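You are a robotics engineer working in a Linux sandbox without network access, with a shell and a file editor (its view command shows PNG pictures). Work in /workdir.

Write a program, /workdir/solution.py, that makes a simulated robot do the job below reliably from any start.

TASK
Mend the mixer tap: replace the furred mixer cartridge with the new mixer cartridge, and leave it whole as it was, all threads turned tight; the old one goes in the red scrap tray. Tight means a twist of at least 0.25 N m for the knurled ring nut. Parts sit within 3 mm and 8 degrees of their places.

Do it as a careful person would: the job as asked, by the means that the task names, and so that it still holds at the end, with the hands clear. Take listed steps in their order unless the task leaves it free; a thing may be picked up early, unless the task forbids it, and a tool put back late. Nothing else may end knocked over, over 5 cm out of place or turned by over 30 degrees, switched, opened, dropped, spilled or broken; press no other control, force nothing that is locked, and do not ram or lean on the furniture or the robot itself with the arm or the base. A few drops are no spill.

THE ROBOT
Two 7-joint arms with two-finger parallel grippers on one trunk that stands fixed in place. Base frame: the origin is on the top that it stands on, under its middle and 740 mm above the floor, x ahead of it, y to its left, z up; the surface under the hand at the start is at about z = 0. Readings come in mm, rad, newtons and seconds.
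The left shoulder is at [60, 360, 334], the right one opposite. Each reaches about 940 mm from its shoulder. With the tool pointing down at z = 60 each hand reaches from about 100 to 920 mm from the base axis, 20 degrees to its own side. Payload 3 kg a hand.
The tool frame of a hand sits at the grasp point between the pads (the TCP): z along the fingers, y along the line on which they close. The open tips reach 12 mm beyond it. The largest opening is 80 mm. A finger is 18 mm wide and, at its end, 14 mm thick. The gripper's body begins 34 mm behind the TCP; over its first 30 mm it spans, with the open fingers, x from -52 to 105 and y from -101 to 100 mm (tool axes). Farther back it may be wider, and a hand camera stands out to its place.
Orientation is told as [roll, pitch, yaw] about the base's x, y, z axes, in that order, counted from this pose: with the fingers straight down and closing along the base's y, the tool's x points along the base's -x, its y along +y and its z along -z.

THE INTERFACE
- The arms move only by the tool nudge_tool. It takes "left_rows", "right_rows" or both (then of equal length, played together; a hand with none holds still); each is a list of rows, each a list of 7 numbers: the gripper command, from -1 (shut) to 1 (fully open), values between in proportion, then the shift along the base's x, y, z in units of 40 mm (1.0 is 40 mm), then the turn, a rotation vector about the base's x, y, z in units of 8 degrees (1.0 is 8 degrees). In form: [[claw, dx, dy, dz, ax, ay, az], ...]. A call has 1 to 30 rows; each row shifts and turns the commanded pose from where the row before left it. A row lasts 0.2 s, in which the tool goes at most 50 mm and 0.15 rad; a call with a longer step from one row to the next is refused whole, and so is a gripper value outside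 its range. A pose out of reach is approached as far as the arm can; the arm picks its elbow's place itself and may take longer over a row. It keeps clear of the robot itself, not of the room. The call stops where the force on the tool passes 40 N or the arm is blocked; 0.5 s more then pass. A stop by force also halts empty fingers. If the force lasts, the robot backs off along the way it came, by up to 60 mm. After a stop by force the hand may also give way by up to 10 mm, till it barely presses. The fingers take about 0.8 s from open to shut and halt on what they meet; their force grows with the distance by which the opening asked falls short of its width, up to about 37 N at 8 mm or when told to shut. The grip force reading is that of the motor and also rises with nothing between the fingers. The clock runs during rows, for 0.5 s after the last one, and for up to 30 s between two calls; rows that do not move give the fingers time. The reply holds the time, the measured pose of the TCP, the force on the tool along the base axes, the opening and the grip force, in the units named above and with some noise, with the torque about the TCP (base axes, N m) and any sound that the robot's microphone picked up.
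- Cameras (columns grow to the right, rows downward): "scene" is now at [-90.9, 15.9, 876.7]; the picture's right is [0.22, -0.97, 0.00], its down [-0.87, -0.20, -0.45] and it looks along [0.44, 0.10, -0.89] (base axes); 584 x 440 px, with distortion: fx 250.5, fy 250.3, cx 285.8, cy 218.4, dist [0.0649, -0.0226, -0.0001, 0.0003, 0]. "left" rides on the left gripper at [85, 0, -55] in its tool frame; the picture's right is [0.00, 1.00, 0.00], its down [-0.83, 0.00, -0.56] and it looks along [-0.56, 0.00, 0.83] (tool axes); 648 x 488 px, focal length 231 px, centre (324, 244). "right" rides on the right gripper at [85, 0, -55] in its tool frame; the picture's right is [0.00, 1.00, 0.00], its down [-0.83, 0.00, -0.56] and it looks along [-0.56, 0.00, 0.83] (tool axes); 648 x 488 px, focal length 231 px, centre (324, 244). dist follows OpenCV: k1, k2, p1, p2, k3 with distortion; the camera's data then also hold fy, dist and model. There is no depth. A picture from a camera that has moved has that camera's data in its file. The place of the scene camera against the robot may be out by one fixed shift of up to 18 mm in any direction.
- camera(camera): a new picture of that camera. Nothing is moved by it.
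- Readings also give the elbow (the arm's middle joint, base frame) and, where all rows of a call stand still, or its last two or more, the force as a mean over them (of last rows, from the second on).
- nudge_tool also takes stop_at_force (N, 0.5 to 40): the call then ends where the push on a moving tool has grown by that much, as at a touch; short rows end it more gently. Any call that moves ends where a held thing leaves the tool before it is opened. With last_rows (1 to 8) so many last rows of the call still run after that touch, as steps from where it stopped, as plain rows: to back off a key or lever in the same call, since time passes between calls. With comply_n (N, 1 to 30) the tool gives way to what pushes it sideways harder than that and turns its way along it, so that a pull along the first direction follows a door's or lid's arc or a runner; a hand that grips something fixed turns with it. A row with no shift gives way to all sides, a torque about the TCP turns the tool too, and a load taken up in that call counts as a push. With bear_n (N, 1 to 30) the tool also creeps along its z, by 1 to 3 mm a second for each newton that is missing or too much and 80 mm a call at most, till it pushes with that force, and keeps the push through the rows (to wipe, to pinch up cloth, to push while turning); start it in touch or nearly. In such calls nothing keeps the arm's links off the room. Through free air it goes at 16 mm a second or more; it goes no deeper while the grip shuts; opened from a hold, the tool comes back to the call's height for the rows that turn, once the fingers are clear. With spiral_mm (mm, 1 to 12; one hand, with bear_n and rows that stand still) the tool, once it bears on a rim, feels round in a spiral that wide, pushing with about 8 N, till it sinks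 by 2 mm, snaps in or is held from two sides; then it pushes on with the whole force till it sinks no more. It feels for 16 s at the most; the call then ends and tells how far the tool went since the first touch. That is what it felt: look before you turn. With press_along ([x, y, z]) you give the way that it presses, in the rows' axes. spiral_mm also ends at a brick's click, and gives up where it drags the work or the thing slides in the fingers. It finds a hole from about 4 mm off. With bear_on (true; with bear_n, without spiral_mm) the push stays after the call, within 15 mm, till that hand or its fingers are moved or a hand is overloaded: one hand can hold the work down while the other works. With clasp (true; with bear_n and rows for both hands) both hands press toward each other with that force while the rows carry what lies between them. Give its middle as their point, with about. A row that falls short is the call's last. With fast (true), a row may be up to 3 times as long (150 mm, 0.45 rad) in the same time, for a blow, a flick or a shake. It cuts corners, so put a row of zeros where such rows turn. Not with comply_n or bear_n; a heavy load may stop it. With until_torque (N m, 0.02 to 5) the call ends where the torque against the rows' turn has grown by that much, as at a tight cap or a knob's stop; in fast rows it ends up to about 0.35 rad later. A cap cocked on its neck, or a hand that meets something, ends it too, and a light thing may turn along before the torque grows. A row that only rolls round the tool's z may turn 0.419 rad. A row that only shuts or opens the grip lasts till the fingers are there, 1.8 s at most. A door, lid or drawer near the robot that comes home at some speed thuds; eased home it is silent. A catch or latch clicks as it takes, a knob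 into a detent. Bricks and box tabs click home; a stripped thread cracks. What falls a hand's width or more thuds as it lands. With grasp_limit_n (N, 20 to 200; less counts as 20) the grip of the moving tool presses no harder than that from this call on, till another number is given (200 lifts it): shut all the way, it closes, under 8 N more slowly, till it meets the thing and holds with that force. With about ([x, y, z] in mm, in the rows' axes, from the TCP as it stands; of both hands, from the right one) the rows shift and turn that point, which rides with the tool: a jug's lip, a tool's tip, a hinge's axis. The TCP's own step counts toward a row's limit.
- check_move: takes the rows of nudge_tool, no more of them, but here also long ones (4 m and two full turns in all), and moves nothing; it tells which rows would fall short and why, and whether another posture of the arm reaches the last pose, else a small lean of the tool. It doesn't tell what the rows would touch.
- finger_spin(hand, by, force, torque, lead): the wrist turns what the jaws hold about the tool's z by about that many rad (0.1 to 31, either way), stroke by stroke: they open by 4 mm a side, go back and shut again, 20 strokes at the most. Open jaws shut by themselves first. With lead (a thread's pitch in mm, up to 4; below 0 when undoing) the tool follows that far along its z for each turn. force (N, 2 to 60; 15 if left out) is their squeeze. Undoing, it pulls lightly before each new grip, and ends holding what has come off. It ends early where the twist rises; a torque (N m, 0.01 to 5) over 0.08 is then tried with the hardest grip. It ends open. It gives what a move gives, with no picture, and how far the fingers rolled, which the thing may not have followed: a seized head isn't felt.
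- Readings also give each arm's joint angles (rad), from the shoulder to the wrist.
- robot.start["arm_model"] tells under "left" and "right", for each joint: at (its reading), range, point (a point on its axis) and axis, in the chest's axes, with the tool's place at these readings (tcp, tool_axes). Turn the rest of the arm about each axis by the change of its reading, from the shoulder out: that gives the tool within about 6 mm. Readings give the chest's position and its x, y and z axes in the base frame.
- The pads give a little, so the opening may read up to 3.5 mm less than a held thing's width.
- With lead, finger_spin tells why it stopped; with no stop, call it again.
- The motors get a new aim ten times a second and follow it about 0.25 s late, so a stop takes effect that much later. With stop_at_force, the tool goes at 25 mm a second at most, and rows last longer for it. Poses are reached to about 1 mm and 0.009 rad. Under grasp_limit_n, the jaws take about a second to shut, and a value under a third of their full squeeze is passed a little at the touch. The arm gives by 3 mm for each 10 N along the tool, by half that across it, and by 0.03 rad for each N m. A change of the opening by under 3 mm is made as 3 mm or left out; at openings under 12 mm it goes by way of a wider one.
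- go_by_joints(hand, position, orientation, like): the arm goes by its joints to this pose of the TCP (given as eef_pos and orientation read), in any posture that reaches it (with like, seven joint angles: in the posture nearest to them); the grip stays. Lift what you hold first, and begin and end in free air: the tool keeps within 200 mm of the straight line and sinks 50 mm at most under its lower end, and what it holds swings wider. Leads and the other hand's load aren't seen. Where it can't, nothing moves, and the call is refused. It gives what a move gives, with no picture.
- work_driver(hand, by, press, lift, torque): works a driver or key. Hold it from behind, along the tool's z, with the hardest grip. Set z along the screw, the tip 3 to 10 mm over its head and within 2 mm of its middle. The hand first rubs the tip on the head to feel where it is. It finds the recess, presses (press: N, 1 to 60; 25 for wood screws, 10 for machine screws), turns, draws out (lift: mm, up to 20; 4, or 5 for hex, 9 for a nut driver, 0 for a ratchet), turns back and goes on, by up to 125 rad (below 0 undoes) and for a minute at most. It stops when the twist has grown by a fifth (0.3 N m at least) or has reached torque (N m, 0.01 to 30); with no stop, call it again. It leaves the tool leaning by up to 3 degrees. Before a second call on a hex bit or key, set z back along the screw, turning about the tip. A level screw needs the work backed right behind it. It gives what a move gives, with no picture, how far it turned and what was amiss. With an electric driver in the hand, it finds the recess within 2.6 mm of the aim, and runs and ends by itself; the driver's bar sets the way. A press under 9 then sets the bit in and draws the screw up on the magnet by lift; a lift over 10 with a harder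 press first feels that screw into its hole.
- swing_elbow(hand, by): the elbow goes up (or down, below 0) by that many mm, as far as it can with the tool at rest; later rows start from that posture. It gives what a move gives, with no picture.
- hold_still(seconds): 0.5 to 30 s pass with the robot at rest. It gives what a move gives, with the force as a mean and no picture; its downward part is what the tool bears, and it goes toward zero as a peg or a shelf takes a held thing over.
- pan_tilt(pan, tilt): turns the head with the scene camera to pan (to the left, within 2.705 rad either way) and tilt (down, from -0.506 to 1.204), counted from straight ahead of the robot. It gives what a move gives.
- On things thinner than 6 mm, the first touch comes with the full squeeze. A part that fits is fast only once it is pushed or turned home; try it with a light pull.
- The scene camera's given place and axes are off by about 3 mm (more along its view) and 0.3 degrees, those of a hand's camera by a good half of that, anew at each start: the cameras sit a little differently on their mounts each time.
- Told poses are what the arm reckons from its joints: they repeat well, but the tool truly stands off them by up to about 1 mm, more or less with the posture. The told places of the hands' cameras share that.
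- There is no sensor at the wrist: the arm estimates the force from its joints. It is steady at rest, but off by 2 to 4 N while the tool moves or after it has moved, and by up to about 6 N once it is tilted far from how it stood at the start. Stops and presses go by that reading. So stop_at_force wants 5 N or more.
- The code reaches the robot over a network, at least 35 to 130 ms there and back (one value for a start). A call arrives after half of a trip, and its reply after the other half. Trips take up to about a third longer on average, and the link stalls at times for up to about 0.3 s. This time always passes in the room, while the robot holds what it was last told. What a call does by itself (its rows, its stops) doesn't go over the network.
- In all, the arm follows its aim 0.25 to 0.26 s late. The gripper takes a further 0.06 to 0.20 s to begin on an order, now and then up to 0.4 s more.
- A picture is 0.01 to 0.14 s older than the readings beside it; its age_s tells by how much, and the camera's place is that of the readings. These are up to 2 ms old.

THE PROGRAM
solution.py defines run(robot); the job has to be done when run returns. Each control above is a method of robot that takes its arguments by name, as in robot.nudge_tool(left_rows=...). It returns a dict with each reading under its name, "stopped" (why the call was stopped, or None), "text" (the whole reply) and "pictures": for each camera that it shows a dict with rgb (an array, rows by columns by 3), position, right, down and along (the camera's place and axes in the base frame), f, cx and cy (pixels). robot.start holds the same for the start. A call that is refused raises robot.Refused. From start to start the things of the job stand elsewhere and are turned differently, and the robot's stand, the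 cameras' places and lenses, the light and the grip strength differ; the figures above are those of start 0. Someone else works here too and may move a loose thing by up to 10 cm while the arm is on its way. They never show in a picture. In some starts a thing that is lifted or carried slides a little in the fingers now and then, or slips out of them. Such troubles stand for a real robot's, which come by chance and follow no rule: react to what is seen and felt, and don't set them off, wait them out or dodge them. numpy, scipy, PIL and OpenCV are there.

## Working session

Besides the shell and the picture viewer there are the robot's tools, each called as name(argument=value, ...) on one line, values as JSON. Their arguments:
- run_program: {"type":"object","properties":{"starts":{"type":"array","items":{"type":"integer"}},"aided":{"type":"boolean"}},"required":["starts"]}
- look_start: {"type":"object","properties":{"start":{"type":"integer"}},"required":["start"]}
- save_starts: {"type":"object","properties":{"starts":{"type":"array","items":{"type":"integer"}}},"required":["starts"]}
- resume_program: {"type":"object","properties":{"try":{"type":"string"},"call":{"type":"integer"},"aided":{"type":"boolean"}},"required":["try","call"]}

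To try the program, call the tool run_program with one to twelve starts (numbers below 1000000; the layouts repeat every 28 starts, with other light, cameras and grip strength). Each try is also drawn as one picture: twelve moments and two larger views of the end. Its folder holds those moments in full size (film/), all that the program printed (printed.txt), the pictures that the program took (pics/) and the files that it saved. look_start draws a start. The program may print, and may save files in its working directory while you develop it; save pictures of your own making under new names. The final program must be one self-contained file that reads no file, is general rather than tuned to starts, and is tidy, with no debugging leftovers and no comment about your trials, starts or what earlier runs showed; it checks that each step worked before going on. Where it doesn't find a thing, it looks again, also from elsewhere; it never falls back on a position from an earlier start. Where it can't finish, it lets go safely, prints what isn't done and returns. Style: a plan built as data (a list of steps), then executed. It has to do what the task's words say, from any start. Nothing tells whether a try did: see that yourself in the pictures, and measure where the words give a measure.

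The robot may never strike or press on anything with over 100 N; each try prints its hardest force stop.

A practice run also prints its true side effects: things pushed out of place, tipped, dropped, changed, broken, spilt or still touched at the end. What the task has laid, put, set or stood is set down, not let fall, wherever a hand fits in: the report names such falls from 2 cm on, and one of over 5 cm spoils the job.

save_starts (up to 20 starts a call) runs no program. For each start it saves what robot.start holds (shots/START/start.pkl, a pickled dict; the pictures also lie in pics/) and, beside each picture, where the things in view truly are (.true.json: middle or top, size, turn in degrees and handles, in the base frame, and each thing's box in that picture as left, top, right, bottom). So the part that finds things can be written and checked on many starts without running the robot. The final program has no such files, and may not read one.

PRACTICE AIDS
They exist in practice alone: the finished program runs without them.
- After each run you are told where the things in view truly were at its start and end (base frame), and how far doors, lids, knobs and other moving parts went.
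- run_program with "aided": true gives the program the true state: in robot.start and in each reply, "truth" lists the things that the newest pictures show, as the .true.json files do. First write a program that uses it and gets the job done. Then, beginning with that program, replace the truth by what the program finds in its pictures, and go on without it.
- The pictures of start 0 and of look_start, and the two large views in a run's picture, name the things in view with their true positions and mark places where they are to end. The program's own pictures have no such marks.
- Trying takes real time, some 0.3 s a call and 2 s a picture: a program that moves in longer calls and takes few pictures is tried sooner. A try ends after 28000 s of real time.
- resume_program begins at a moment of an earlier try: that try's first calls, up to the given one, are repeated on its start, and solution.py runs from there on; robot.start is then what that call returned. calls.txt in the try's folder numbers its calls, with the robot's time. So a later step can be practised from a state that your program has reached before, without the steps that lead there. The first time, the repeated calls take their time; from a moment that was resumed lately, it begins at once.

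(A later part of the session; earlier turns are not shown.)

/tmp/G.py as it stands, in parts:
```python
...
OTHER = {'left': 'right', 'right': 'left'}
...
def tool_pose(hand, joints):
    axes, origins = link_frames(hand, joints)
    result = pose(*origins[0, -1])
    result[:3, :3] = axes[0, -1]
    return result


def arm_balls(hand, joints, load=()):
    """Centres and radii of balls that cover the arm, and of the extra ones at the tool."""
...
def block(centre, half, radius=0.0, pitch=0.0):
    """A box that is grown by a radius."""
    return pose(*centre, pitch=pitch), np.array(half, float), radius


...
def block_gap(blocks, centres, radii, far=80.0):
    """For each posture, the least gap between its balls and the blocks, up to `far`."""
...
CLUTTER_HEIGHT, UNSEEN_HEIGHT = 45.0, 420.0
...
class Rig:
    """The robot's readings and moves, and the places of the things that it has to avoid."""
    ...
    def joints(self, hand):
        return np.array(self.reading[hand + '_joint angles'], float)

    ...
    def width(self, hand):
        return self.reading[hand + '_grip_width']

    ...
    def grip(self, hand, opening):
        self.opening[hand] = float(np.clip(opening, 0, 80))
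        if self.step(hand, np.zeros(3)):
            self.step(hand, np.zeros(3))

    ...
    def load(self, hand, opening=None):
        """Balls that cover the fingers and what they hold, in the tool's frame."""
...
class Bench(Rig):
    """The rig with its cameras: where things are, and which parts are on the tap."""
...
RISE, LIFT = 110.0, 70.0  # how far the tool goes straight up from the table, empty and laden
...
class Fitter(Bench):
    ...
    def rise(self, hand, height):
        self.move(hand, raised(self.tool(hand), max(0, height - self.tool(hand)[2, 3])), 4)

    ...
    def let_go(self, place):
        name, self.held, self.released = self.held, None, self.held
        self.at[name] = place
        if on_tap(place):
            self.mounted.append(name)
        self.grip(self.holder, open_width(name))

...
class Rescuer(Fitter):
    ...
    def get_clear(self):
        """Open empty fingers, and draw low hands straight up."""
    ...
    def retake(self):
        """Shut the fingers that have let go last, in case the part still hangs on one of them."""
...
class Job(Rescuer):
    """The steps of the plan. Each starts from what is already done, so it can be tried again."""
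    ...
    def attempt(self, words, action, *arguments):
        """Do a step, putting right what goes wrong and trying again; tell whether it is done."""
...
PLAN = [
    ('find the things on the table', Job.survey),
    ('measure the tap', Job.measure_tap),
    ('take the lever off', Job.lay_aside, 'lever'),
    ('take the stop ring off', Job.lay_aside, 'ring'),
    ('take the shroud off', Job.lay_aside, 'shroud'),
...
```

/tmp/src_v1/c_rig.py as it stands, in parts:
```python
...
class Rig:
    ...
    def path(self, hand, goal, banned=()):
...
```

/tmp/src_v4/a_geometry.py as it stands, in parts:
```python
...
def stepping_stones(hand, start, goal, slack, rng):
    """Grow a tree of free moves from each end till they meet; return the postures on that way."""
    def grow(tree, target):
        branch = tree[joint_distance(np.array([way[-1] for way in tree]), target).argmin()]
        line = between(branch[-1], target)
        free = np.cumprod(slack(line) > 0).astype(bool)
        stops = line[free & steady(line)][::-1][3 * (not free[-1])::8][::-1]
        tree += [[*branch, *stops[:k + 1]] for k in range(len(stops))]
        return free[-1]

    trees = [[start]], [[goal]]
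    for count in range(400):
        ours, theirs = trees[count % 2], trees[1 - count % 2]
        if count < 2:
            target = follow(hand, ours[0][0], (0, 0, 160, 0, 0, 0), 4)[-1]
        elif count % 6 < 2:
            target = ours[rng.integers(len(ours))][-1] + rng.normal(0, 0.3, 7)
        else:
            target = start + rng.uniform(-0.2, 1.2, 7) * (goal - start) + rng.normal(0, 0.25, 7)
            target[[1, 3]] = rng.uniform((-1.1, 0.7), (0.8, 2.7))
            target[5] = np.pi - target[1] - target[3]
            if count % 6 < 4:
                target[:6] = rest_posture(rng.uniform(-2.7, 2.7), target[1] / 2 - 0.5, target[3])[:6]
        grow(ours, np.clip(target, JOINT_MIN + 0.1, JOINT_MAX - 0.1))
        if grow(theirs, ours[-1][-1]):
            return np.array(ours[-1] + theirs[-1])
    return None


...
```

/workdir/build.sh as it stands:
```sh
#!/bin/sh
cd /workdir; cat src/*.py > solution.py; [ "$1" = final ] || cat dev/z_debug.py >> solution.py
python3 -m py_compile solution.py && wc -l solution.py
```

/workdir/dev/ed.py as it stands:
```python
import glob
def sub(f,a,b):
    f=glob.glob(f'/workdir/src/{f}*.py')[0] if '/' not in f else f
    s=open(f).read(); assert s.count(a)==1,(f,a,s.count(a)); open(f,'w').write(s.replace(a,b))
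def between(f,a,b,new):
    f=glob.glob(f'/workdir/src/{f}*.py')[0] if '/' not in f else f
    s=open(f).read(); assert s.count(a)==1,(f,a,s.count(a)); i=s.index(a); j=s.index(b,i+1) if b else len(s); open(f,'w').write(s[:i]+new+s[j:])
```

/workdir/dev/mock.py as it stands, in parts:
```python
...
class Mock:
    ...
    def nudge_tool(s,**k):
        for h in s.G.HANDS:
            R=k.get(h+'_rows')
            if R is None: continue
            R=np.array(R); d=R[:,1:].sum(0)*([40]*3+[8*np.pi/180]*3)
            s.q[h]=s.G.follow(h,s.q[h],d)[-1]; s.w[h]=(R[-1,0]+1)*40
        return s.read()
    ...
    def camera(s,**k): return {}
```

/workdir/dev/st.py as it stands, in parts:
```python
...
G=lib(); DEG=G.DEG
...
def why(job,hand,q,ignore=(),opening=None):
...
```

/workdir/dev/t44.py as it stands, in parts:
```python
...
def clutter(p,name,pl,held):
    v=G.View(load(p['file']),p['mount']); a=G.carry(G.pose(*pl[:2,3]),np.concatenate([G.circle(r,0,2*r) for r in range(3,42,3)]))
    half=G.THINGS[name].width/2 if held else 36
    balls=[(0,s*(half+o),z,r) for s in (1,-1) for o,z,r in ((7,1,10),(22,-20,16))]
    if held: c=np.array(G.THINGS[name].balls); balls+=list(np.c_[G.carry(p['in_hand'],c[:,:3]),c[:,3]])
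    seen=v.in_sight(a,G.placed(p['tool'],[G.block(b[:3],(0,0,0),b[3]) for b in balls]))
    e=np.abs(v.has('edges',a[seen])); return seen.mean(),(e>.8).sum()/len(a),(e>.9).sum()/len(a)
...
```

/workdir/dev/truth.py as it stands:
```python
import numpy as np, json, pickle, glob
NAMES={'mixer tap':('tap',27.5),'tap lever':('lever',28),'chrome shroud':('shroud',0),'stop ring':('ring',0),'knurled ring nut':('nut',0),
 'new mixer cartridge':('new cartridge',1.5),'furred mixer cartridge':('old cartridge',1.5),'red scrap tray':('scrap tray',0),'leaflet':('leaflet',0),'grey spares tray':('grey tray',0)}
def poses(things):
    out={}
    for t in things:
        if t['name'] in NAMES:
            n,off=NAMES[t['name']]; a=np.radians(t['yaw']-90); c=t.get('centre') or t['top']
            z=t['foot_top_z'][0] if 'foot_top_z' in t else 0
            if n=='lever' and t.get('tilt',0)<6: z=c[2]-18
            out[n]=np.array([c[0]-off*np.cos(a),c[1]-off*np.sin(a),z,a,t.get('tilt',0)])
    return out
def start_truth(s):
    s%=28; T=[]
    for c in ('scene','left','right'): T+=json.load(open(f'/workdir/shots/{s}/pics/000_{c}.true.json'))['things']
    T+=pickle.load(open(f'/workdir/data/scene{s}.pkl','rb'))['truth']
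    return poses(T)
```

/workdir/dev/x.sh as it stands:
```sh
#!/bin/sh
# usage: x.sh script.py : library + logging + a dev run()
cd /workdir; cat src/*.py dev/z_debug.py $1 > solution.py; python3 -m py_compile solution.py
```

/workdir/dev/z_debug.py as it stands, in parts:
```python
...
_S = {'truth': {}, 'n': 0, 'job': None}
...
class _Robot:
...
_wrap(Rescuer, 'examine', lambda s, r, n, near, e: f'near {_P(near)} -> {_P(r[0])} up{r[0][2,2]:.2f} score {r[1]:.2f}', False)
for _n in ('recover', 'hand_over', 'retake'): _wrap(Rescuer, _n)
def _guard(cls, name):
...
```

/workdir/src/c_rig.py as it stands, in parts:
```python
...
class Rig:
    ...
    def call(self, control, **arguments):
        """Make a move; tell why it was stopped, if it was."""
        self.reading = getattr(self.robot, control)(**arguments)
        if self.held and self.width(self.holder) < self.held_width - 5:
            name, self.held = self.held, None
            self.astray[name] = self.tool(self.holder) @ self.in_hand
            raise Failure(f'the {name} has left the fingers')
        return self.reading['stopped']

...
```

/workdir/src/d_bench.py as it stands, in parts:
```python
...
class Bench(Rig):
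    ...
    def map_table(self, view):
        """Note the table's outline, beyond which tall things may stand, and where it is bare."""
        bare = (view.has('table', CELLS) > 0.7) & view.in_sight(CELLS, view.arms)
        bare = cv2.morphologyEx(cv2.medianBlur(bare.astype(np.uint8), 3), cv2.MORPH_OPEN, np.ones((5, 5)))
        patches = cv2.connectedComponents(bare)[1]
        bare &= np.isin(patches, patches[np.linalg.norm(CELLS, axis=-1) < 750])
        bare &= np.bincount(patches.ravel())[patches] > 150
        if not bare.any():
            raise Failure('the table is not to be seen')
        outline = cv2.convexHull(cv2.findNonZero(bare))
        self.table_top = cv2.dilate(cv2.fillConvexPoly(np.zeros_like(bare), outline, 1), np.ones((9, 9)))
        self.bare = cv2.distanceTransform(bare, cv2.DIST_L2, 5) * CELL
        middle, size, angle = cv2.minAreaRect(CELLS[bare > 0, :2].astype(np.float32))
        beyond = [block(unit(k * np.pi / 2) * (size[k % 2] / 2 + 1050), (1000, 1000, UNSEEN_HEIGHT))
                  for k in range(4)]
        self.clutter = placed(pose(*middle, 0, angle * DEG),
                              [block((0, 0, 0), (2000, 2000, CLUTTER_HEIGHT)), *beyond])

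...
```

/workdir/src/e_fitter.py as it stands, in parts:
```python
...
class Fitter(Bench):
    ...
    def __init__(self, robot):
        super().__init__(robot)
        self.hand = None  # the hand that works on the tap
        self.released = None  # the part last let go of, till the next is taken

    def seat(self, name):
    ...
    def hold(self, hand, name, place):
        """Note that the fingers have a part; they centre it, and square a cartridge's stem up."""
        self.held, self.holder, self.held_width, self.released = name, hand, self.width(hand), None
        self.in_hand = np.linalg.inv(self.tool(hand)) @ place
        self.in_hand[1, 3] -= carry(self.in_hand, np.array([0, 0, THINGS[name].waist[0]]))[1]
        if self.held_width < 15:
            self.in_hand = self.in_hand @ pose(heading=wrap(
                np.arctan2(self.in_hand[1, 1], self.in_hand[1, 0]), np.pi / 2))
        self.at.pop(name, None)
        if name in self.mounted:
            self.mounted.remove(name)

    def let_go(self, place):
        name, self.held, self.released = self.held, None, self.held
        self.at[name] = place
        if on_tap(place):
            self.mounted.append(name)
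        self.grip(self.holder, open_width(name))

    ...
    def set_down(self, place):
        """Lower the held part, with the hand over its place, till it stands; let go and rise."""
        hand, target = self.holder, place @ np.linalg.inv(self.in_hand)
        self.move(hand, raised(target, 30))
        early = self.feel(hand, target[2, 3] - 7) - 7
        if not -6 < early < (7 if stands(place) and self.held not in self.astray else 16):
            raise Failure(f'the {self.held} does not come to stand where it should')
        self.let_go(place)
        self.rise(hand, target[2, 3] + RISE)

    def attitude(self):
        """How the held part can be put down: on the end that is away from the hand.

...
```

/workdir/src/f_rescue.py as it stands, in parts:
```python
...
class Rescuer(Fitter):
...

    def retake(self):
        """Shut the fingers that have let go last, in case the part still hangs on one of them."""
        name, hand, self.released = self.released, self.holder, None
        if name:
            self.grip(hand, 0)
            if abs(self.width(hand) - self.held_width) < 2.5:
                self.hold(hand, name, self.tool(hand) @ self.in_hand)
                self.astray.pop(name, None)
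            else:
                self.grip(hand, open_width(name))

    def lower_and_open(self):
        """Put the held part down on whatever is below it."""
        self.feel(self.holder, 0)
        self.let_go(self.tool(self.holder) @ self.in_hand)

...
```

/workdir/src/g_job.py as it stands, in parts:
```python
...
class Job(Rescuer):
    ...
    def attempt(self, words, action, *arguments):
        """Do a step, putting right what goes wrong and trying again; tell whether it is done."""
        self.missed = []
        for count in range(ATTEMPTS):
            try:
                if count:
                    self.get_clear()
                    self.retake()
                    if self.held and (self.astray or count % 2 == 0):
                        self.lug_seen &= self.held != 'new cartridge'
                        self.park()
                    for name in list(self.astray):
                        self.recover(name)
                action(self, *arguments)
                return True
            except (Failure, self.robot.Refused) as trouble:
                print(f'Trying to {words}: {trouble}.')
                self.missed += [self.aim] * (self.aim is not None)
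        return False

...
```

View /workdir/m0.png

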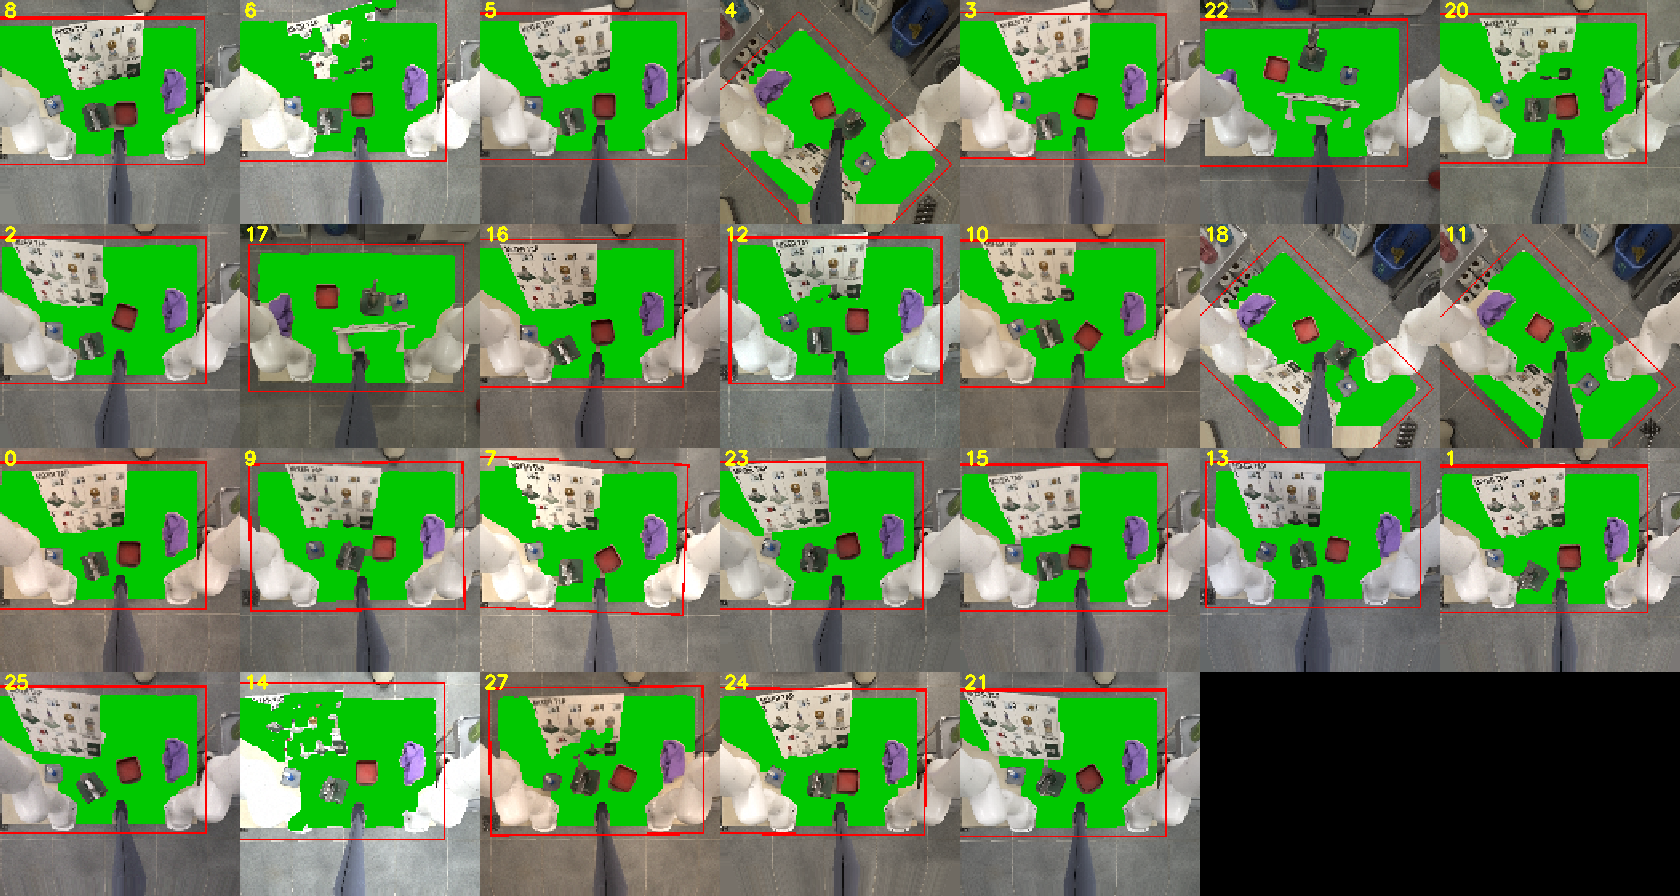

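```bash
cd /workdir; ./build.sh; sed -n '41,80p' dev/plan.py; time OMP_NUM_THREADS=1 timeout 570 python3 dev/plan.py 2>&1 | cut -c1-260
```

```text
2105 solution.py
        def faces(side,eye,least):
            ray=G.carry(np.linalg.inv(side),eye)-G.LUG_ROOT.mean(0); return ray[0]>least*np.linalg.norm(ray)
        for _ in range(5):
            s.view_from(P,lambda eye:30*sum(faces(sd,eye,.28) for sd,k in zip(sides,seen) if not k))
            h=s.note[-1][0]; eye=G.carry(s.tool('left' if h=='l' else 'right'),G.CAMERA)
            seen|=[faces(P@sd,eye,.2) for sd in sides]
            if seen[0] or seen.sum()==3: s.lug_seen=True; return
        raise G.Failure('lug')
def dry(k,upto=99):
    m=Mock(G,k); m.check_move=lambda **k:{'text':''}; job=Dry(m); job.k=k; job.note=[]; t0=time.process_time(); slow=[]
    for w,a,*r in G.PLAN[:upto]:
        t=time.process_time(); job.missed=[]
        try: getattr(job,a.__name__)(*r)
        except G.Failure as e: job.note.append(f'FAIL {w}: {e}'); break
        if time.process_time()-t>15: job.note.append(f'[{time.process_time()-t:.0f}s]')
        job.note.append('|')
    return job,time.process_time()-t0
def one(k):
    job,t=dry(k); return f'{k}: {t:.0f}s '+' '.join(job.note).replace(' |','|')
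if __name__=='__main__':
    for l in Pool(2).imap(one,[int(a) for a in sys.argv[1:]] or range(28)): print(l,flush=True)
0: 44s | r28| r35 r20 @400,-130| r34 r24 @460,-210| r34 r12 @300,70| r162 r13 @280,250| r42 r17 @223,-54| r69L25 l9L25| r-27L30 r27L30| r21 r28| r162 128deg| r35 r31| r44 r33| r37 r33||
1: 38s | r27| r33 r16 @260,130| r32 r26 @400,-190| r32 r26 @480,-130| r160 r31 @520,-250| r40 r17 @226,-54| r73L25 r32| r-70L30 r7L30j| r46 r30| r160 128deg| r41 r31j| r41 r31| r33 r31||
2: 43s | r28| r34 r32 @460,-90| r32 r6 @280,190| r32 r29 @300,270| r161 r24 @480,-190| r47 r32 @300,-32| r78 l15L25| r-17L30 r18L30j| r32 r6| r162 128deg| r43 r33| r25 r24| r49 r32||
3: 34s | r27| r21 r30 @280,190| r34 r26 @380,-130| r30 r16 @320,90| r160 r31 @460,-170| r42 r20 @219,-38| r90 r49| r-21L30 r10L30j| r32 r21| r161 96deg| r32 r32| r43 r30| r42 r20||
4: 139s | l9| l18 l25 @360,-10| l15 l30 @400,90| l13 l34 @440,170| l141 l33 @500,270| l13 l-3 @232,88| l68L25! r62L25 l58! l52! l49! l45L25 [77s]| l-6 l14j [32s]| l35 l12| l141 128deg| l40 l13| l35 l14| l36 l14||
5: 44s | r28| r34 r17 @300,150| r34 r26 @380,-150| r33 r33 @460,-210| r162 r30 @580,-270| r41 r22 @213,-27| r72L25 l16L25| r-15L30 r22L30j| r48 r29| r162 128deg| r50 r33| r42 r33| r40 r28||
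6: 46s | r28| r34 r14 @300,130| r34 r28 @400,-170| r34 r33 @520,-230| r162 r12 @320,-150| r46 r27 @232,-12| r73L25 r24| r-73L30 r24L30j| r28 r31| r162 128deg| r50 r33| r44 r33| r31 r31||
7: 43s | r28| r33 r22 @360,-150| r33 r9 @300,230| r32 r23 @280,90| r161 r32 @540,-230| r41 r15 @202,-49| r84 r45| r-10L30 r23L30j| r46 r33| r162 128deg| r36 r33| r28 r30| r38 r33||
8: 50s | r29| r34 r32 @540,-350| r34 r20 @480,-210| r34 r17 @320,-50| r162 r7 @360,-190| r41 r18 @197,-37| r80| r-16L30 r25L30| r25 r31| r161 128deg| r31 r32| r38 r31| r50 r32||
9: 49s | r29| r33 r22 @420,-230| r33 r32 @540,-370| r34 r30j @520,-250| r161 r32 @580,-450| r29 r-12j @268,-136| r90 r59| r48 r33| r48 r32| r161 128deg| r48 r30j| r49 r32| r41 r29||
10: 35s | r29| r35 r27 @380,-70| r34 r31 @500,-130| r34 r11 @300,50| r162 r22 @400,-170| r40 r13 @198,-59| r89 r50| r-3 r33| r40 r28| r161 128deg| r29 r30| r50 r31j| r44 r34||
11: 103s | l29| l35 l20 @320,-30| l35 l33 @420,90| l34 l28 @420,10| l162 l30 @420,190| l24L15 l15L15 @233,126 [46s]| l67L25! l65 l52! l49 [34s]| l0 l31j| l46 l33| l162 128deg| l44 l33| l51 l33| l38 l33||
12: 47s | r28| r35 r33 @460,-270| r34 r-4 @320,110| r34 r3 @320,30| r162 r28 @540,-350| r40 r14 @279,-105| r90 r54| r34 r33| r47 r28| r160 128deg| r29 r34| r22 r29| r50 r33||
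13: 41s | r29| r34 r33 @420,-170| r34 r25 @440,-270| r34 r33 @520,-230| r162 r32 @580,-330| r29 r-12j @248,-119| r90 r59| r24 r33| r48 r32| r162 128deg| r50 r33| r43 r33| r49 r33||
14: 36s | r29| r33 r34 @480,-70| r34 r33 @460,-190| r34 r33 @560,-150| r162 r18 @280,270| r46 r25 @280,-52| r78 l28L25| r-26L30 r25L30| r39 r34| r163 128deg| r51 r33| r50 r33| r51 r33||
15: 52s | r28| r34 r22 @400,-110| r34 r28 @440,-210| r34 r33 @540,-210| r162 r15 @300,150| r48 r31 @219,10| r74L25 r33| r-35L30 r25L30| r14 r19| r162 128deg| r51 r33| r46 r33| r39 r33||
16: 48s | r22| r-22 r21 @280,130| r28 r25 @360,-130| r28 r14 @260,250| r138 r33 @460,-130| r40 r22 @223,-31| r73L25 l12L25| l-41L45 l20L45j @400,-50 r3 r28 [20s]| r47 r25| r149 96deg| r30 r18| r39 r28| r9 r-21||
17: 22s | r30| r32 r25 @540,50| r33 r32 @560,-190| r34 r26 @340,70| r162 r28 @620,-30| r49 r33 @429,203| r90| r35 r33| r47 r28| r162 128deg| r44 r31| r49 r32| r42 r30||
18: 52s | l10| l13 l31 @260,-130| l13 l27 @400,50| l13 l25 @380,-30| l141 l23 @380,150| l11 l-2 @230,84| l64L25| l-3 l10j [18s]| l23 l11j| l142 128deg| l30 l11j| l34 l12j| l38 l11j||
19: 45s | r28| r34 r15 @320,250| r34 r30 @420,-190| r33 r15 @300,90| r162 r32j @520,-230| r40 r20 @235,-45| r73 r40| r-23L30 r10L30| r48 r32j| r159 128deg| r25 r33| r47 r33| r29 r26||
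real	9m30.030s
user	0m0.928s
sys	0m0.130s
```

```bash
cd /workdir; cat > /tmp/p4.py <<'E'
import sys; sys.path.insert(0,'/workdir/dev')
from plan import *
old=G.Bench.map_table
def mt(s,v): old(s,v); s.clutter=s.clutter[:1]
G.Bench.map_table=mt
for l in Pool(2).imap(one,[4,11]): print(l)
E
time OMP_NUM_THREADS=1 python3 /tmp/p4.py; python3 - <<'E'
import sys; sys.path.insert(0,'/workdir/dev')
from truth import start_truth
for k in (4,11,18): print(k,{n:[round(float(x),1) for x in v[:4]] for n,v in start_truth(k).items() if n in ('tap','new cartridge','leaflet')})
E
```

```text
4: 71s | l9| l18 l25 @360,-10| l15 l30 @400,90| l13 l34 @440,170| l141 l33 @500,270| l13 l-3 @232,88| l68L25! r62L25 l58 [31s]| l-6 l14j| l35 l12| l141 128deg| l40 l13| l35 l14| l36 l14||
11: 95s | l29| l35 l20 @320,-30| l35 l33 @420,90| l34 l28 @420,10| l162 l30 @420,190| l24L15 l15L15 @233,126 [45s]| l67L25! l65 l52! l49 [28s]| l0 l31j| l46 l33| l162 128deg| l44 l33| l51 l33| l38 l33||
4 {'tap': [117.6, -72.6, 0.0, -0.8], 'new cartridge': [-120.1, -173.0, 4.0, -0.7]}
11 {'tap': [175.9, -92.3, 0.0, -1.1], 'new cartridge': [-112.1, -173.9, 4.0, -0.8]}
18 {'tap': [70.3, -127.1, 0.0, -0.7], 'new cartridge': [-117.8, -175.7, 4.0, -1.0]}
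real	1m39.447s
user	2m44.916s
sys	0m2.147s
```

```bash
cd /workdir; cat > /tmp/e5.py <<'E'
import sys; sys.path.insert(0,'/workdir/dev')
from ed import *
sub('d', "size[k % 2] / 2 + 1050", "size[k % 2] / 2 + 1075")
E
python3 /tmp/e5.py; cat > /tmp/p5.py <<'E'
import sys; sys.path.insert(0,'/workdir/dev')
from plan import *
oldt=G.Rig.travel
def tr(s,hand,goal):
    t=time.process_time(); q=s.joints(hand); ok=oldt(s,hand,goal)
    if not ok:
        C,R=G.arm_balls(hand,np.array([q,goal]),s.load(hand))
        print(s.k,'FAIL',hand,q,goal,G.tool_pose(hand,q)[:3,3],G.tool_pose(hand,goal)[:3,3],'beyond',G.block_gap(s.clutter[1:],C[:,G.INNER_BALLS:],R[G.INNER_BALLS:]),why(s,hand,goal),'other',s.joints(G.OTHER[hand]),f'{time.process_time()-t:.1f}s',flush=True)
    return ok
G.Rig.travel=tr
for l in Pool(2).imap(one,[4,11]): print(l)
E
time OMP_NUM_THREADS=1 python3 /tmp/p5.py
```

```text
4 FAIL left [ 1.37 -0.45 -0.44  2.94 -0.32  0.63 -1.56] [ 1.39  0.77  0.66  1.45 -0.35  1.51 -2.82] [232.  88. 181.] [-132.53 -231.41  180.08] beyond [80. 80.] trunk47/20 arm53/0 foot57/50 post60/36 other [-0.35  0.25  0.    0.7   0.    2.19 -0.8 ] 6.6s
4 FAIL left [ 1.37 -0.45 -0.44  2.94 -0.32  0.63 -1.56] [ 1.39  0.77  0.66  1.45 -0.35  1.51 -2.82] [232.  88. 181.] [-132.53 -231.41  180.08] beyond [80. 80.] arm2/0 trunk47/20 foot57/50 post60/36 other [-1.92 -0.2   0.    1.    0.    2.34 -0.8 ] 6.7s
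4 FAIL left [ 1.37 -0.45 -0.44  2.94 -0.32  0.63 -1.56] [ 2.63  0.76 -0.78  1.72  0.65  0.93 -2.64] [232.  88. 181.] [-193.29 -254.45  139.  ] beyond [80. 80.] trunk40/20 foot69/46 leaflet80/0 lever80/0 other [ 0.17 -0.45  0.    1.3   0.    2.29 -0.8 ] 7.4s
4 FAIL left [ 1.37 -0.45 -0.44  2.94 -0.32  0.63 -1.56] [ 2.63  0.76 -0.78  1.72  0.65  0.93 -2.64] [232.  88. 181.] [-193.29 -254.45  139.  ] beyond [80. 80.] trunk40/20 foot69/46 arm72/0 leaflet80/0 other [-1.92 -0.2   0.    1.    0.    2.34 -0.8 ] 7.2s
11 FAIL left [ 1.08 -0.4  -0.2   2.87  0.01  0.91 -2.82] [ 1.35  0.79  0.71  1.45 -0.41  1.52 -2.85] [233.  126.  182.5] [-127.52 -231.62  180.08] beyond [80. 80.] arm49/0 trunk52/22 foot55/50 post56/36 other [-0.35  0.25  0.    0.7   0.    2.19 -0.8 ] 6.2s
4 FAIL left [ 1.37 -0.45 -0.44  2.94 -0.32  0.63 -1.56] [ 1.39  0.69  0.56  1.7  -0.45  0.88 -1.55] [232.  88. 181.] [-142.76 -280.12  139.  ] beyond [80. 80.] trunk22/22 arm29/0 foot30/46 post49/46 other [-0.87 -0.45  0.    1.3   0.    2.29 -0.8 ] 7.3s
11 FAIL left [ 1.08 -0.4  -0.2   2.87  0.01  0.91 -2.82] [ 1.35  0.79  0.71  1.45 -0.41  1.52 -2.85] [233.  126.  182.5] [-127.52 -231.62  180.08] beyond [80. 80.] arm-2/0 trunk52/22 foot55/50 post56/36 other [-1.92 -0.2   0.    1.    0.    2.34 -0.8 ] 6.1s
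4 FAIL left [ 1.37 -0.45 -0.44  2.94 -0.32  0.63 -1.56] [ 1.39  0.69  0.56  1.7  -0.45  0.88 -1.55] [232.  88. 181.] [-142.76 -280.12  139.  ] beyond [80. 80.] arm10/0 trunk22/22 foot30/46 post49/46 other [-1.92 -0.2   0.    1.    0.    2.34 -0.8 ] 7.2s
4 FAIL left [ 1.37 -0.45 -0.44  2.94 -0.32  0.63 -1.56] [ 0.8   1.03  1.22  1.85 -1.09  1.13 -1.95] [232.  88. 181.] [ -96.94 -244.33  139.  ] beyond [80. 80.] foot27/49 trunk27/23 arm29/0 post49/46 other [-0.87 -0.45  0.    1.3   0.    2.29 -0.8 ] 7.7s
11 FAIL left [ 2.54  0.26 -0.46  2.33  0.21  0.59 -0.08] [ 1.46  0.66  0.47  1.72 -0.38  0.86 -1.65] [-189.39  -96.43  139.  ] [-140.28 -279.73  139.  ] beyond [80. 80.] trunk20/22 arm29/0 foot30/46 post48/46 other [-0.7  -0.45  0.    1.3   0.    2.29 -0.8 ] 7.3s
4 FAIL left [ 1.37 -0.45 -0.44  2.94 -0.32  0.63 -1.56] [ 0.8   1.03  1.22  1.85 -1.09  1.13 -1.95] [232.  88. 181.] [ -96.94 -244.33  139.  ] beyond [80. 80.] arm-3/0 foot27/49 trunk27/23 post49/46 other [-1.92 -0.2   0.    1.    0.    2.34 -0.8 ] 7.1s
11 FAIL left [ 2.54  0.26 -0.46  2.33  0.21  0.59 -0.08] [ 1.46  0.66  0.47  1.72 -0.38  0.86 -1.65] [-189.39  -96.43  139.  ] [-140.28 -279.73  139.  ] beyond [80. 80.] arm10/0 trunk20/22 foot30/46 post48/46 other [-1.92 -0.2   0.    1.    0.    2.34 -0.8 ] 6.9s
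4 FAIL left [ 1.37 -0.45 -0.44  2.94 -0.32  0.63 -1.56] [ 1.61  0.59  0.2   1.6   0.11  1.34 -2.65] [232.  88. 181.] [-101.66 -229.79  180.08] beyond [80. 80.] arm19/0 foot29/46 trunk32/20 post35/29 other [-0.35  0.25  0.    0.7   0.    2.19 -0.8 ] 6.7s
4 FAIL left [ 1.61  0.59  0.2   1.6   0.11  1.34 -2.65] [-0.2  -0.52  2.05  2.13  0.62  0.86  0.74] [-101.66 -229.79  180.08] [-120.11 -173.    181.  ] beyond [80. 80.] trunk25/21 arm72/0 foot80/0 leaflet80/0 other [-1.92 -0.2   0.    1.    0.    2.34 -0.8 ] 6.7s
4 FAIL left [ 1.61  0.59  0.2   1.6   0.11  1.34 -2.65] [-0.2  -0.52  2.05  2.13  0.62  0.86  0.74] [-101.66 -229.79  180.08] [-120.11 -173.    181.  ] beyond [80. 80.] trunk25/21 arm72/0 foot80/0 leaflet80/0 other [-1.92 -0.2   0.    1.    0.    2.34 -0.8 ] 6.1s
4: 136s | l9| l18 l25 @360,-10| l15 l30 @400,90| l13 l34 @440,170| l141 l33 @500,270| l13 l-3 @232,88| l68L25! r62L25 l58! l52! l49! l45L25 [76s]| l-6! l-23L15 l14L15j [31s]| l37 l12| l141 128deg| l40 l13| l35 l14| l36 l14||
11: 102s | l29| l35 l20 @320,-30| l35 l33 @420,90| l34 l28 @420,10| l162 l30 @420,190| l24L15 l15L15 @233,126 [46s]| l67L25! l65 l52! l49 [34s]| l0 l31j| l46 l33| l162 128deg| l44 l33| l51 l33| l38 l33||
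real	2m26.977s
user	3m57.293s
sys	0m2.071s
```

```bash
cd /workdir; sed -i 's/for count in range(400):/for count in range(1200):/' src/a_geometry.py; cat >> /tmp/p5.py <<'E'
E
sed -i 's/\[4,11\]/[4,11,18]/' /tmp/p5.py; time OMP_NUM_THREADS=1 python3 /tmp/p5.py | cut -c1-300
```

```text
4: 67s | l9| l18 l25 @360,-10| l15 l30 @400,90| l13 l34 @440,170| l141 l33 @500,270| l13 l-3 @232,88| l68L25 [17s]| l-6 l14j [21s]| l35 l12| l141 128deg| l40 l13| l35 l14| l36 l14||
11: 93s | l29| l35 l20 @320,-30| l35 l33 @420,90| l34 l28 @420,10| l162 l30 @420,190| l24L15 l15L15 @233,126 [44s]| l67L25 [15s]| l-0 l31j [18s]| l46 l33| l162 128deg| l44 l33| l51 l33| l38 l33||
18: 59s | l10| l13 l31 @260,-130| l13 l27 @400,50| l13 l25 @380,-30| l141 l23 @380,150| l11 l-2 @230,84| l64L25 [17s]| l-3 l10j [17s]| l23 l11j| l142 128deg| l30 l11j| l34 l12j| l38 l11j||
real	2m15.867s
user	3m38.561s
sys	0m2.111s
```

```bash
cd /workdir; python3 - <<'E'
import pickle,base64,zlib
S=pickle.load(open('runs/036_start10/state1.pkl','rb')); S.pop('reading')
b=base64.b64encode(zlib.compress(pickle.dumps(S))).decode()
open('dev/x_cling.py','w').write(f'''
import base64, zlib
def run(robot):
    job = Job(_Robot(robot)); job.__dict__.update(_pickle.loads(zlib.decompress(base64.b64decode("{b}")))); _S['job'] = job
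    job.scene = None, dict(job.at); job.clutter = [block((0, 0, 0), (2000, 2000, CLUTTER_HEIGHT))]; job.released = 'lever'
    job.get_clear(); job.retake(); print(job.held, job.astray)
    print(job.attempt(*PLAN[2]), job.attempt(*PLAN[3]))
''')
E
dev/x.sh dev/x_cling.py
```

```text
(no output)
```

resume_program(try="036_start10", call=52, aided=true)

```text
start 10: the program ran to its end; ended at 116 s after 23 calls; force stops 0; side effects: none; picture: runs/037_start10/film.png
truly, at the start (base frame, mm): mixer tap middle [200.0, 176.0, 53.0], turned -70.0 degrees; new mixer cartridge middle [248.0, 378.0, 44.0], turned -66.0 degrees; tap lever middle [199.0, 176.0, 150.0], turned -70.0 degrees; chrome shroud middle [226.0, 186.0, 109.0], turned -70.0 degrees; red scrap tray top [198.0, -59.0, 4.0], turned -128.0 degrees; leaflet middle [488.0, 221.0, 133.0], turned -90.0 degrees; grey spares tray middle [249.0, 379.0, 6.0], turned -66.0 degrees; red scrap tray middle [198.0, -59.0, 15.0], turned -128.0 degrees
truly, at the end (base frame, mm): mixer tap middle [200.0, 176.0, 53.0], turned -70.0 degrees; new mixer cartridge middle [248.0, 378.0, 44.0], turned -66.0 degrees; stop ring middle [459.0, -131.0, 5.0], turned 0.0 degrees; tap lever middle [364.0, -92.0, 18.0], turned -38.0 degrees; chrome shroud middle [226.0, 186.0, 109.0], turned -70.0 degrees; furred mixer cartridge middle [224.0, 185.0, 115.0], turned -70.0 degrees; red scrap tray top [198.0, -59.0, 4.0], turned -128.0 degrees; purple face cloth middle [347.0, -333.0, 18.0], its own corners [[353.0, -324.0, 3.0], [462.0, -279.0, 3.0], [301.0, -405.0, 3.0], [203.0, -289.0, 4.0]], 34% lying open; red scrap tray middle [198.0, -59.0, 15.0], turned -128.0 degrees; leaflet middle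 [488.0, 221.0, 133.0], turned -90.0 degrees
None {'lever': array([[ -0.5 ,   0.87,  -0.  , 380.  ],
       [ -0.87,  -0.5 ,  -0.  , -70.  ],
       [  0.  ,   0.  ,   1.  ,   0.  ],
       [  0.  ,   0.  ,   0.  ,   1.  ]])}
True True
```

```bash
cd /workdir; grep -v "      fit\|      search" runs/037_start10/log.txt | cut -c1-250 | head -14
```

```text
>> retake
#1 nudge r g0 d[0. 0. 0.] r[0. 0. 0.] n1  -> t82.7 p[380.7 -68.4 126.1] o[-1.43  1.89 40.11] F[ 4.1 -0.6 -0.1] M0.01 w0.0  heard: thud 
#2 nudge r g72 d[0. 0. 0.] r[0. 0. 0.] n1  -> t84.0 p[380.7 -68.4 126. ] o[-1.43  1.89 40.11] F[ 4.2 -0.5  0.2] M0.01 w71.1  
===== take the lever off
===== take the stop ring off
>> pick_up ring
#3 go_by r  -> t85.8 p[225.3 186.8 215.4] o[-0.17  0.   59.47] F[ 2.8 -1.3  1.3] M0.14 w71.1 q[ 1.31  0.21 -0.04  2.11  0.01  0.82  0.24] 
    get_to True right side 40 lean 0 merit 34 at [226.3 185.8 127.0 h-160.4 t0.0] 0.0s
#5 PIC right tap(226,185,0,h-160,t0) new c(249,379,4,h-156,t0) ring(226,186,127,h-160,t0) lever(381,-70,0,h-128,t0) nut(226,186,99,h-160,t0) shrou(226,186,93,h-160,t0) old c(225,186,75,h-160,t0) scrap(198,-59,0,h-218,t0) grey (249,379,0,h-156,t0) lea
    sight [226.4 186.1 0.0 h-160.4 t0.0] moved 0.3 ERR tap: 0.6 0.7 0.0 -0.4 tilt 0 0.5s
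#6 nudge r g47 d[  0.    0.  -58.4] r[0. 0. 0.] n15 stop_at_force=9 -> t90.0 p[226.6 186.1 156.4] o[ 0.11  0.   59.47] F[ 4.1 -0.1  3.7] M0.14 w47.1  
#7 PIC right tap(226,185,0,h-160,t0) new c(249,379,4,h-156,t0) ring(226,186,127,h-160,t0) lever(381,-70,0,h-128,t0) nut(226,186,99,h-160,t0) shrou(226,186,93,h-160,t0) old c(225,186,75,h-160,t0) scrap(198,-59,0,h-218,t0) grey (249,379,0,h-156,t0) lea
    sight [226.4 186.0 0.0 h-160.4 t0.0] moved 0.1 ERR tap: 0.5 0.6 0.0 -0.4 tilt 0 0.1s
#8 nudge r g47 d[-0.13 -0.07  0.36] r[-0.03 -0.06  0.08] n1  -> t91.0 p[226.6 186.  156.2] o[ 0.11  0.   59.47] F[ 4.1 -0.5  3.6] M0.15 w47.1  
```

```bash
cd /workdir; cat > solution.py <<'E'
import numpy as np
def run(robot):
    def g(w, dz=0, n=1): return robot.nudge_tool(right_rows=[[w/40-1,0,0,dz/40/n,0,0,0]]*n)
    def see(tag):
        r=robot.camera(camera='right'); t=[t for t in r['truth'] if t['name']=='tap lever'][0]
        print(tag, t['centre'], t['yaw'], t['tilt'], t['foot_top_z'])
    see('before')
    r=g(72); see('open72')
    r=g(66); see('66'); r=g(80); see('80')
    g(80,15,2); see('up15'); g(80,60,3); see('up75')
E
```

```text
(no output)
```

resume_program(try="036_start10", call=49, aided=true)

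```text
start 10: the program ran to its end; ended at 84 s after 11 calls; force stops 0; side effects: none; picture: runs/038_start10/film.png
truly, at the start (base frame, mm): mixer tap middle [200.0, 176.0, 53.0], turned -70.0 degrees; new mixer cartridge middle [248.0, 378.0, 44.0], turned -66.0 degrees; tap lever middle [199.0, 176.0, 150.0], turned -70.0 degrees; chrome shroud middle [226.0, 186.0, 109.0], turned -70.0 degrees; red scrap tray top [198.0, -59.0, 4.0], turned -128.0 degrees; leaflet middle [488.0, 221.0, 133.0], turned -90.0 degrees; grey spares tray middle [249.0, 379.0, 6.0], turned -66.0 degrees; red scrap tray middle [198.0, -59.0, 15.0], turned -128.0 degrees
truly, at the end (base frame, mm): mixer tap middle [200.0, 176.0, 53.0], turned -70.0 degrees; new mixer cartridge middle [248.0, 378.0, 44.0], turned -66.0 degrees; stop ring middle [226.0, 186.0, 132.0], turned -70.0 degrees; tap lever middle [359.0, -87.0, 18.0], turned -31.0 degrees; chrome shroud middle [226.0, 186.0, 109.0], turned -70.0 degrees; furred mixer cartridge middle [224.0, 185.0, 115.0], turned -70.0 degrees; red scrap tray top [198.0, -59.0, 4.0], turned -128.0 degrees; red scrap tray middle [198.0, -59.0, 15.0], turned -128.0 degrees; purple face cloth middle [347.0, -333.0, 18.0], its own corners [[353.0, -324.0, 3.0], [462.0, -279.0, 3.0], [301.0, -405.0, 3.0], [203.0, -289.0, 4.0]], 34% lying open; leaflet middle [488.0, 221.0, 133.0], turned -90.0 degrees
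before [366.0, -93.0, 19.0] -30.0 1 [0.0, 37.0]
open72 [359.0, -84.0, 19.0] -30.0 2 [0.0, 38.0]
66 [359.0, -87.0, 18.0] -31.0 0 [0.0, 36.0]
80 [359.0, -87.0, 18.0] -31.0 0 [0.0, 36.0]
up15 [359.0, -87.0, 18.0] -31.0 0 [0.0, 36.0]
up75 [359.0, -87.0, 18.0] -31.0 0 [0.0, 36.0]
```

```bash
cd /workdir; cat > /tmp/e6.py <<'E'
import sys; sys.path.insert(0,'/workdir/dev')
from ed import *
between('f', "    def retake(self):", "    def lower_and_open", "")
sub('e', """        self.released = None  # the part last let go of, till the next is taken
""", "")
sub('e', "self.held_width, self.released = name, hand, self.width(hand), None", "self.held_width = name, hand, self.width(hand)")
sub('e', "name, self.held, self.released = self.held, None, self.held", "name, self.held = self.held, None")
sub('g', "                    self.retake()\n", "")
sub('e', """        self.let_go(place)
        self.rise(hand, target[2, 3] + RISE)
""", """        self.let_go(place)
        for twitch in (-6, 6):  # frees a part that clings to a pad
            self.grip(hand, self.opening[hand] + twitch)
        self.rise(hand, target[2, 3] + RISE)
""")
sub('/workdir/dev/z_debug.py', "'hand_over', 'retake')", "'hand_over')")
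E
python3 /tmp/e6.py; ./build.sh; awk 'length>110{print FILENAME": "FNR": "length}' src/*.py; awk 'length>100' src/*.py | wc -l
```

```text
2094 solution.py
src/a_geometry.py: 293: 112
src/b1_things.py: 169: 131
src/c_rig.py: 167: 113
src/c_rig.py: 286: 113
src/f_rescue.py: 31: 111
src/f_rescue.py: 36: 119
src/f_rescue.py: 38: 118
src/f_rescue.py: 96: 117
src/f_rescue.py: 98: 111
src/f_rescue.py: 99: 112
src/f_rescue.py: 109: 119
src/f_rescue.py: 112: 118
63
```

```bash
cd /workdir; awk 'length>100{print FILENAME":"FNR": "$0}' src/*.py | sed 's/^src\///; s/_[a-z]*\.py//' | cut -c1-150
```

```text
a:260:             distance = np.linalg.norm(np.maximum(beyond, 0), axis=-1) + np.minimum(beyond.max(-1), 0)
a:293:     return (10 * np.abs(joints[..., 2]) + 8 * np.abs(joints[..., 4]) + 25 * np.maximum(0, -0.6 - joints[..., 1])
a:332:                 target[:6] = rest_posture(rng.uniform(-2.7, 2.7), target[1] / 2 - 0.5, target[3])[:6]
b1:58:             middle = centre + core * (unit(angle) + (0, 0, np.sign(slope))) + rounding * unit(angle, slope)
b1:133:         [block(62 * unit(k * np.pi / 2) + (0, 0, 15), ((3, 65, 15), (65, 3, 15))[k % 2]) for k in range(4)],
b1:136:         edges=[square(65, 29, (-5, 75), corner=14, spacing=3)], period=np.pi / 2, colour='red', grain=16),
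b1:158:         period=0, top=17.5, width=48.2, grip_height=18, waist=(9, 48.2), seat=99, mouth=114, push=4),
b1:163:         period=0, top=31, width=54.6, grip_height=29, waist=(16, 54.6), seat=93, mouth=117, push=22),
b1:169:         period=np.pi / 2, grain=4, lies=ROLLED, top=10, width=22.8, grip_height=13, waist=(5, 22.8), seat=127, mouth=154, push=22),
b2:49:         return map_coordinates(image, np.moveaxis(pixels[..., ::-1], -1, 0), order=1, mode='nearest')
b2:195:         scores += [np.maximum((match * view.shows(pixels)).sum(1) * 1.5 / (len(outline) or 1), 0)] * 2
b2:210:     guesses = np.stack(np.meshgrid(near[0, 3] + span, near[1, 3] + span, headings), -1).reshape(-1, 3)
b2:216:         outlines = [upper if sweep or extent > 60 else view.outline(thing.edges, near)[0] for view in views]
b2:217:         outlines = [outline[::len(outline) // 50 + 1] if len(outline) else upper for outline in outlines]
c:130:         return np.min([robot_gap(hand, centres, radii, other_joints) - ROBOT_MARGIN, room, height - 8], 0)
c:147:             return np.minimum(slack, 35) + 2 * np.minimum(slack - 16, 0) - awkwardness(joints) - effort
c:163:         for best, bonus, hand, hold, joints in sorted(ranked, key=lambda item: -item[0])[:12 * keep]:
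c:167:             if alike(tool_pose(hand, line[-1]), raised(place @ hold, rise), 1) and joint_room(line).min() > 0.08:
c:198:             height = block_gap(self.clutter, centres[:, INNER_BALLS:], radii[INNER_BALLS:]) - ROOM_MARGIN
c:205:             away = np.linalg.norm(link_frames(hand, joints)[1][:, None, 5:] - wrists, axis=-1).max(-1)
c:213:         slack = self.slack(stance.hand, line, stance.blocks, stance.load, self.joints(OTHER[stance.hand]),
c:228:                 way = np.vstack([way, follow(hand, way[-1], leg, len(self.rows(hand, leg, 25)))[1:]])
c:281:         """Bring an arm to the top of a stance, gently if it carries a part; tell whether it got there."""
c:286:         if legs and alike(self.tool(hand), tool_pose(hand, goal)) and self.leads_down(stance, self.joints(hand)):
d:53:         bare = cv2.morphologyEx(cv2.medianBlur(bare.astype(np.uint8), 3), cv2.MORPH_OPEN, np.ones((5, 5)))
d:60:         self.table_top = cv2.dilate(cv2.fillConvexPoly(np.zeros_like(bare), outline, 1), np.ones((9, 9)))
d:76:         place, score = search([view], thing, pose(200, 0, TRAY_FLOOR * isinstance(thing, Part)), 640,
d:159:         """Take a picture of a place with a hand's camera, from a point of which `worth` thinks well."""
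d:163:             eye, hold = out * unit(azimuth) + (0, 0, up), grasp(0, azimuth + aside * DEG, lean * DEG)
d:171:         """Look at the new cartridge from several sides, and turn its pose so the lug is in front."""
e:82:         """Get over a thing and measure it, again if it has been moved; both are given as functions."""
e:93:         """Bring the tool exactly over a target, given as a function, after a last look at a thing."""
e:109:         if np.abs(self.width(hand) - np.array([THINGS[name].width, THINGS[name].waist[1]])).min() > 2.5:
e:136:             or self.stances(self.at[name], options, RISE, (name,), open_width(name), margin=NARROW_MARGIN)))
e:176:             if (carry(place @ np.linalg.inv(self.in_hand), balls[:, :3])[:, 2] - balls[:, 3]).min() > 9:
e:201:             for stance in self.stances(place, self.carried_to(spots), LIFT, (), open_width(name), 3):
e:238:                     stance.merit > 0 for stance in self.part_stances(name, self.at[name], fitting, 1)):
e:252:             self.step(hand, (*np.clip(0.1 * felt[:2], -0.8, 0.8), -np.clip((force - felt[2]) / 5, 0.6, 1.5)))
e:276:                                           key=lambda spot: np.trace(stance.hold @ self.in_hand @ spot))
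e:297:         seen, quality = best_fit([view], THINGS[name].edges, [raised(self.at[name], up) for up in (0, 6, 12)],
f:31:         return [(hand, flip @ grasp(height, side * DEG, lean * DEG), -abs(lean) - 20 * abs(np.cos(side * DEG)))
f:36:     return [(hand, end @ grasp(waist, np.arctan2(-up[1], -up[0]) + roll * DEG, -lean * DEG) @ pose(z=-5, heading=turn),
f:38:             for hand, lean, roll, turn in product(HANDS, leans, (0, -20, 20)[:1 + 2 * (name != 'lever')], (0, np.pi))]
f:63:         """Pass the held part to the other hand, which takes it from the far end with crossed fingers."""
f:96:         found = sorted((search(views, part, guess, extent, 0, True) for guess in guesses), key=lambda item: -item[1])
f:98:                              if block_gap(blocks, carry(guess, centres), np.full(len(part.balls), 2)) > 0), 5):
f:99:             place, _, quality = fit_edges(views, part.edges, guess, (4, 4, 4, 0.08, 0.08, 0.15), (6, 4, 2, 1.5))
f:102:                     likeness(view, part, place, np.zeros((1, 3)), 1, view.outline(part.edges, place)[0])
f:107:         """Try every way in which a part may lie round a place: flat, leaning on a rim, or on the tap."""
f:109:         fits = [self.best_match(name, views, [pose(*near[:2, 3], z) @ rest for rest in turns for z in (2, 14)], extent)
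f:112:             tilts = [twisted((0, 0, 0, *angle * unit(k * 30 * DEG))) for angle in (0.3, 0.6, 0.85) for k in range(12)]
f:113:             fits += [self.best_match(name, views, [pose(*near[:2, 3], 4) @ grounded(name, tilt @ place)
f:114:                                                    for tilt in tilts], extent) for place, _ in fits[:4]]
f:116:             fits.append(self.best_match(name, views, [pose(*tap[:2, 3], z, heading_of(self.astray[name]))
f:117:                                                       for z in np.arange(part.seat, part.mouth + 5, 4)], 0))
f:131:         """Where a part may lie: where it was lost, where the head sees a change, where it cannot see."""
f:155:                 fit = self.examine(name, pose(*middle_of(name, fit[0])[:2], 70 * on_tap(fit[0])), 25)
f:185:                     self.at[name] = pose(*place[:2, 3], TRAY_FLOOR * (place[2, 3] > 2), heading_of(place))
g:44:         fits = [fit_edges(views, lever.edges, raised(place, lever.seat), (2, 2, 2, 0.04, 0.04, 0.1))[2]
g:50:             views, THINGS['tap'].edges, self.at['tap'], (5, 5, 0, 0, 0, 0.1), (7, 4, 2, 1.5), 'green',
g:86:         """Get the open fingers round the nut, at the start of a stroke; tell how long strokes may be."""
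g:152:                         self.put_at('new cartridge', self.seat('new cartridge') @ pose(heading=-4 * DEG))
g:188:         for action in (self.get_clear, self.park, self.lower_and_open, self.get_clear, self.withdraw):
```

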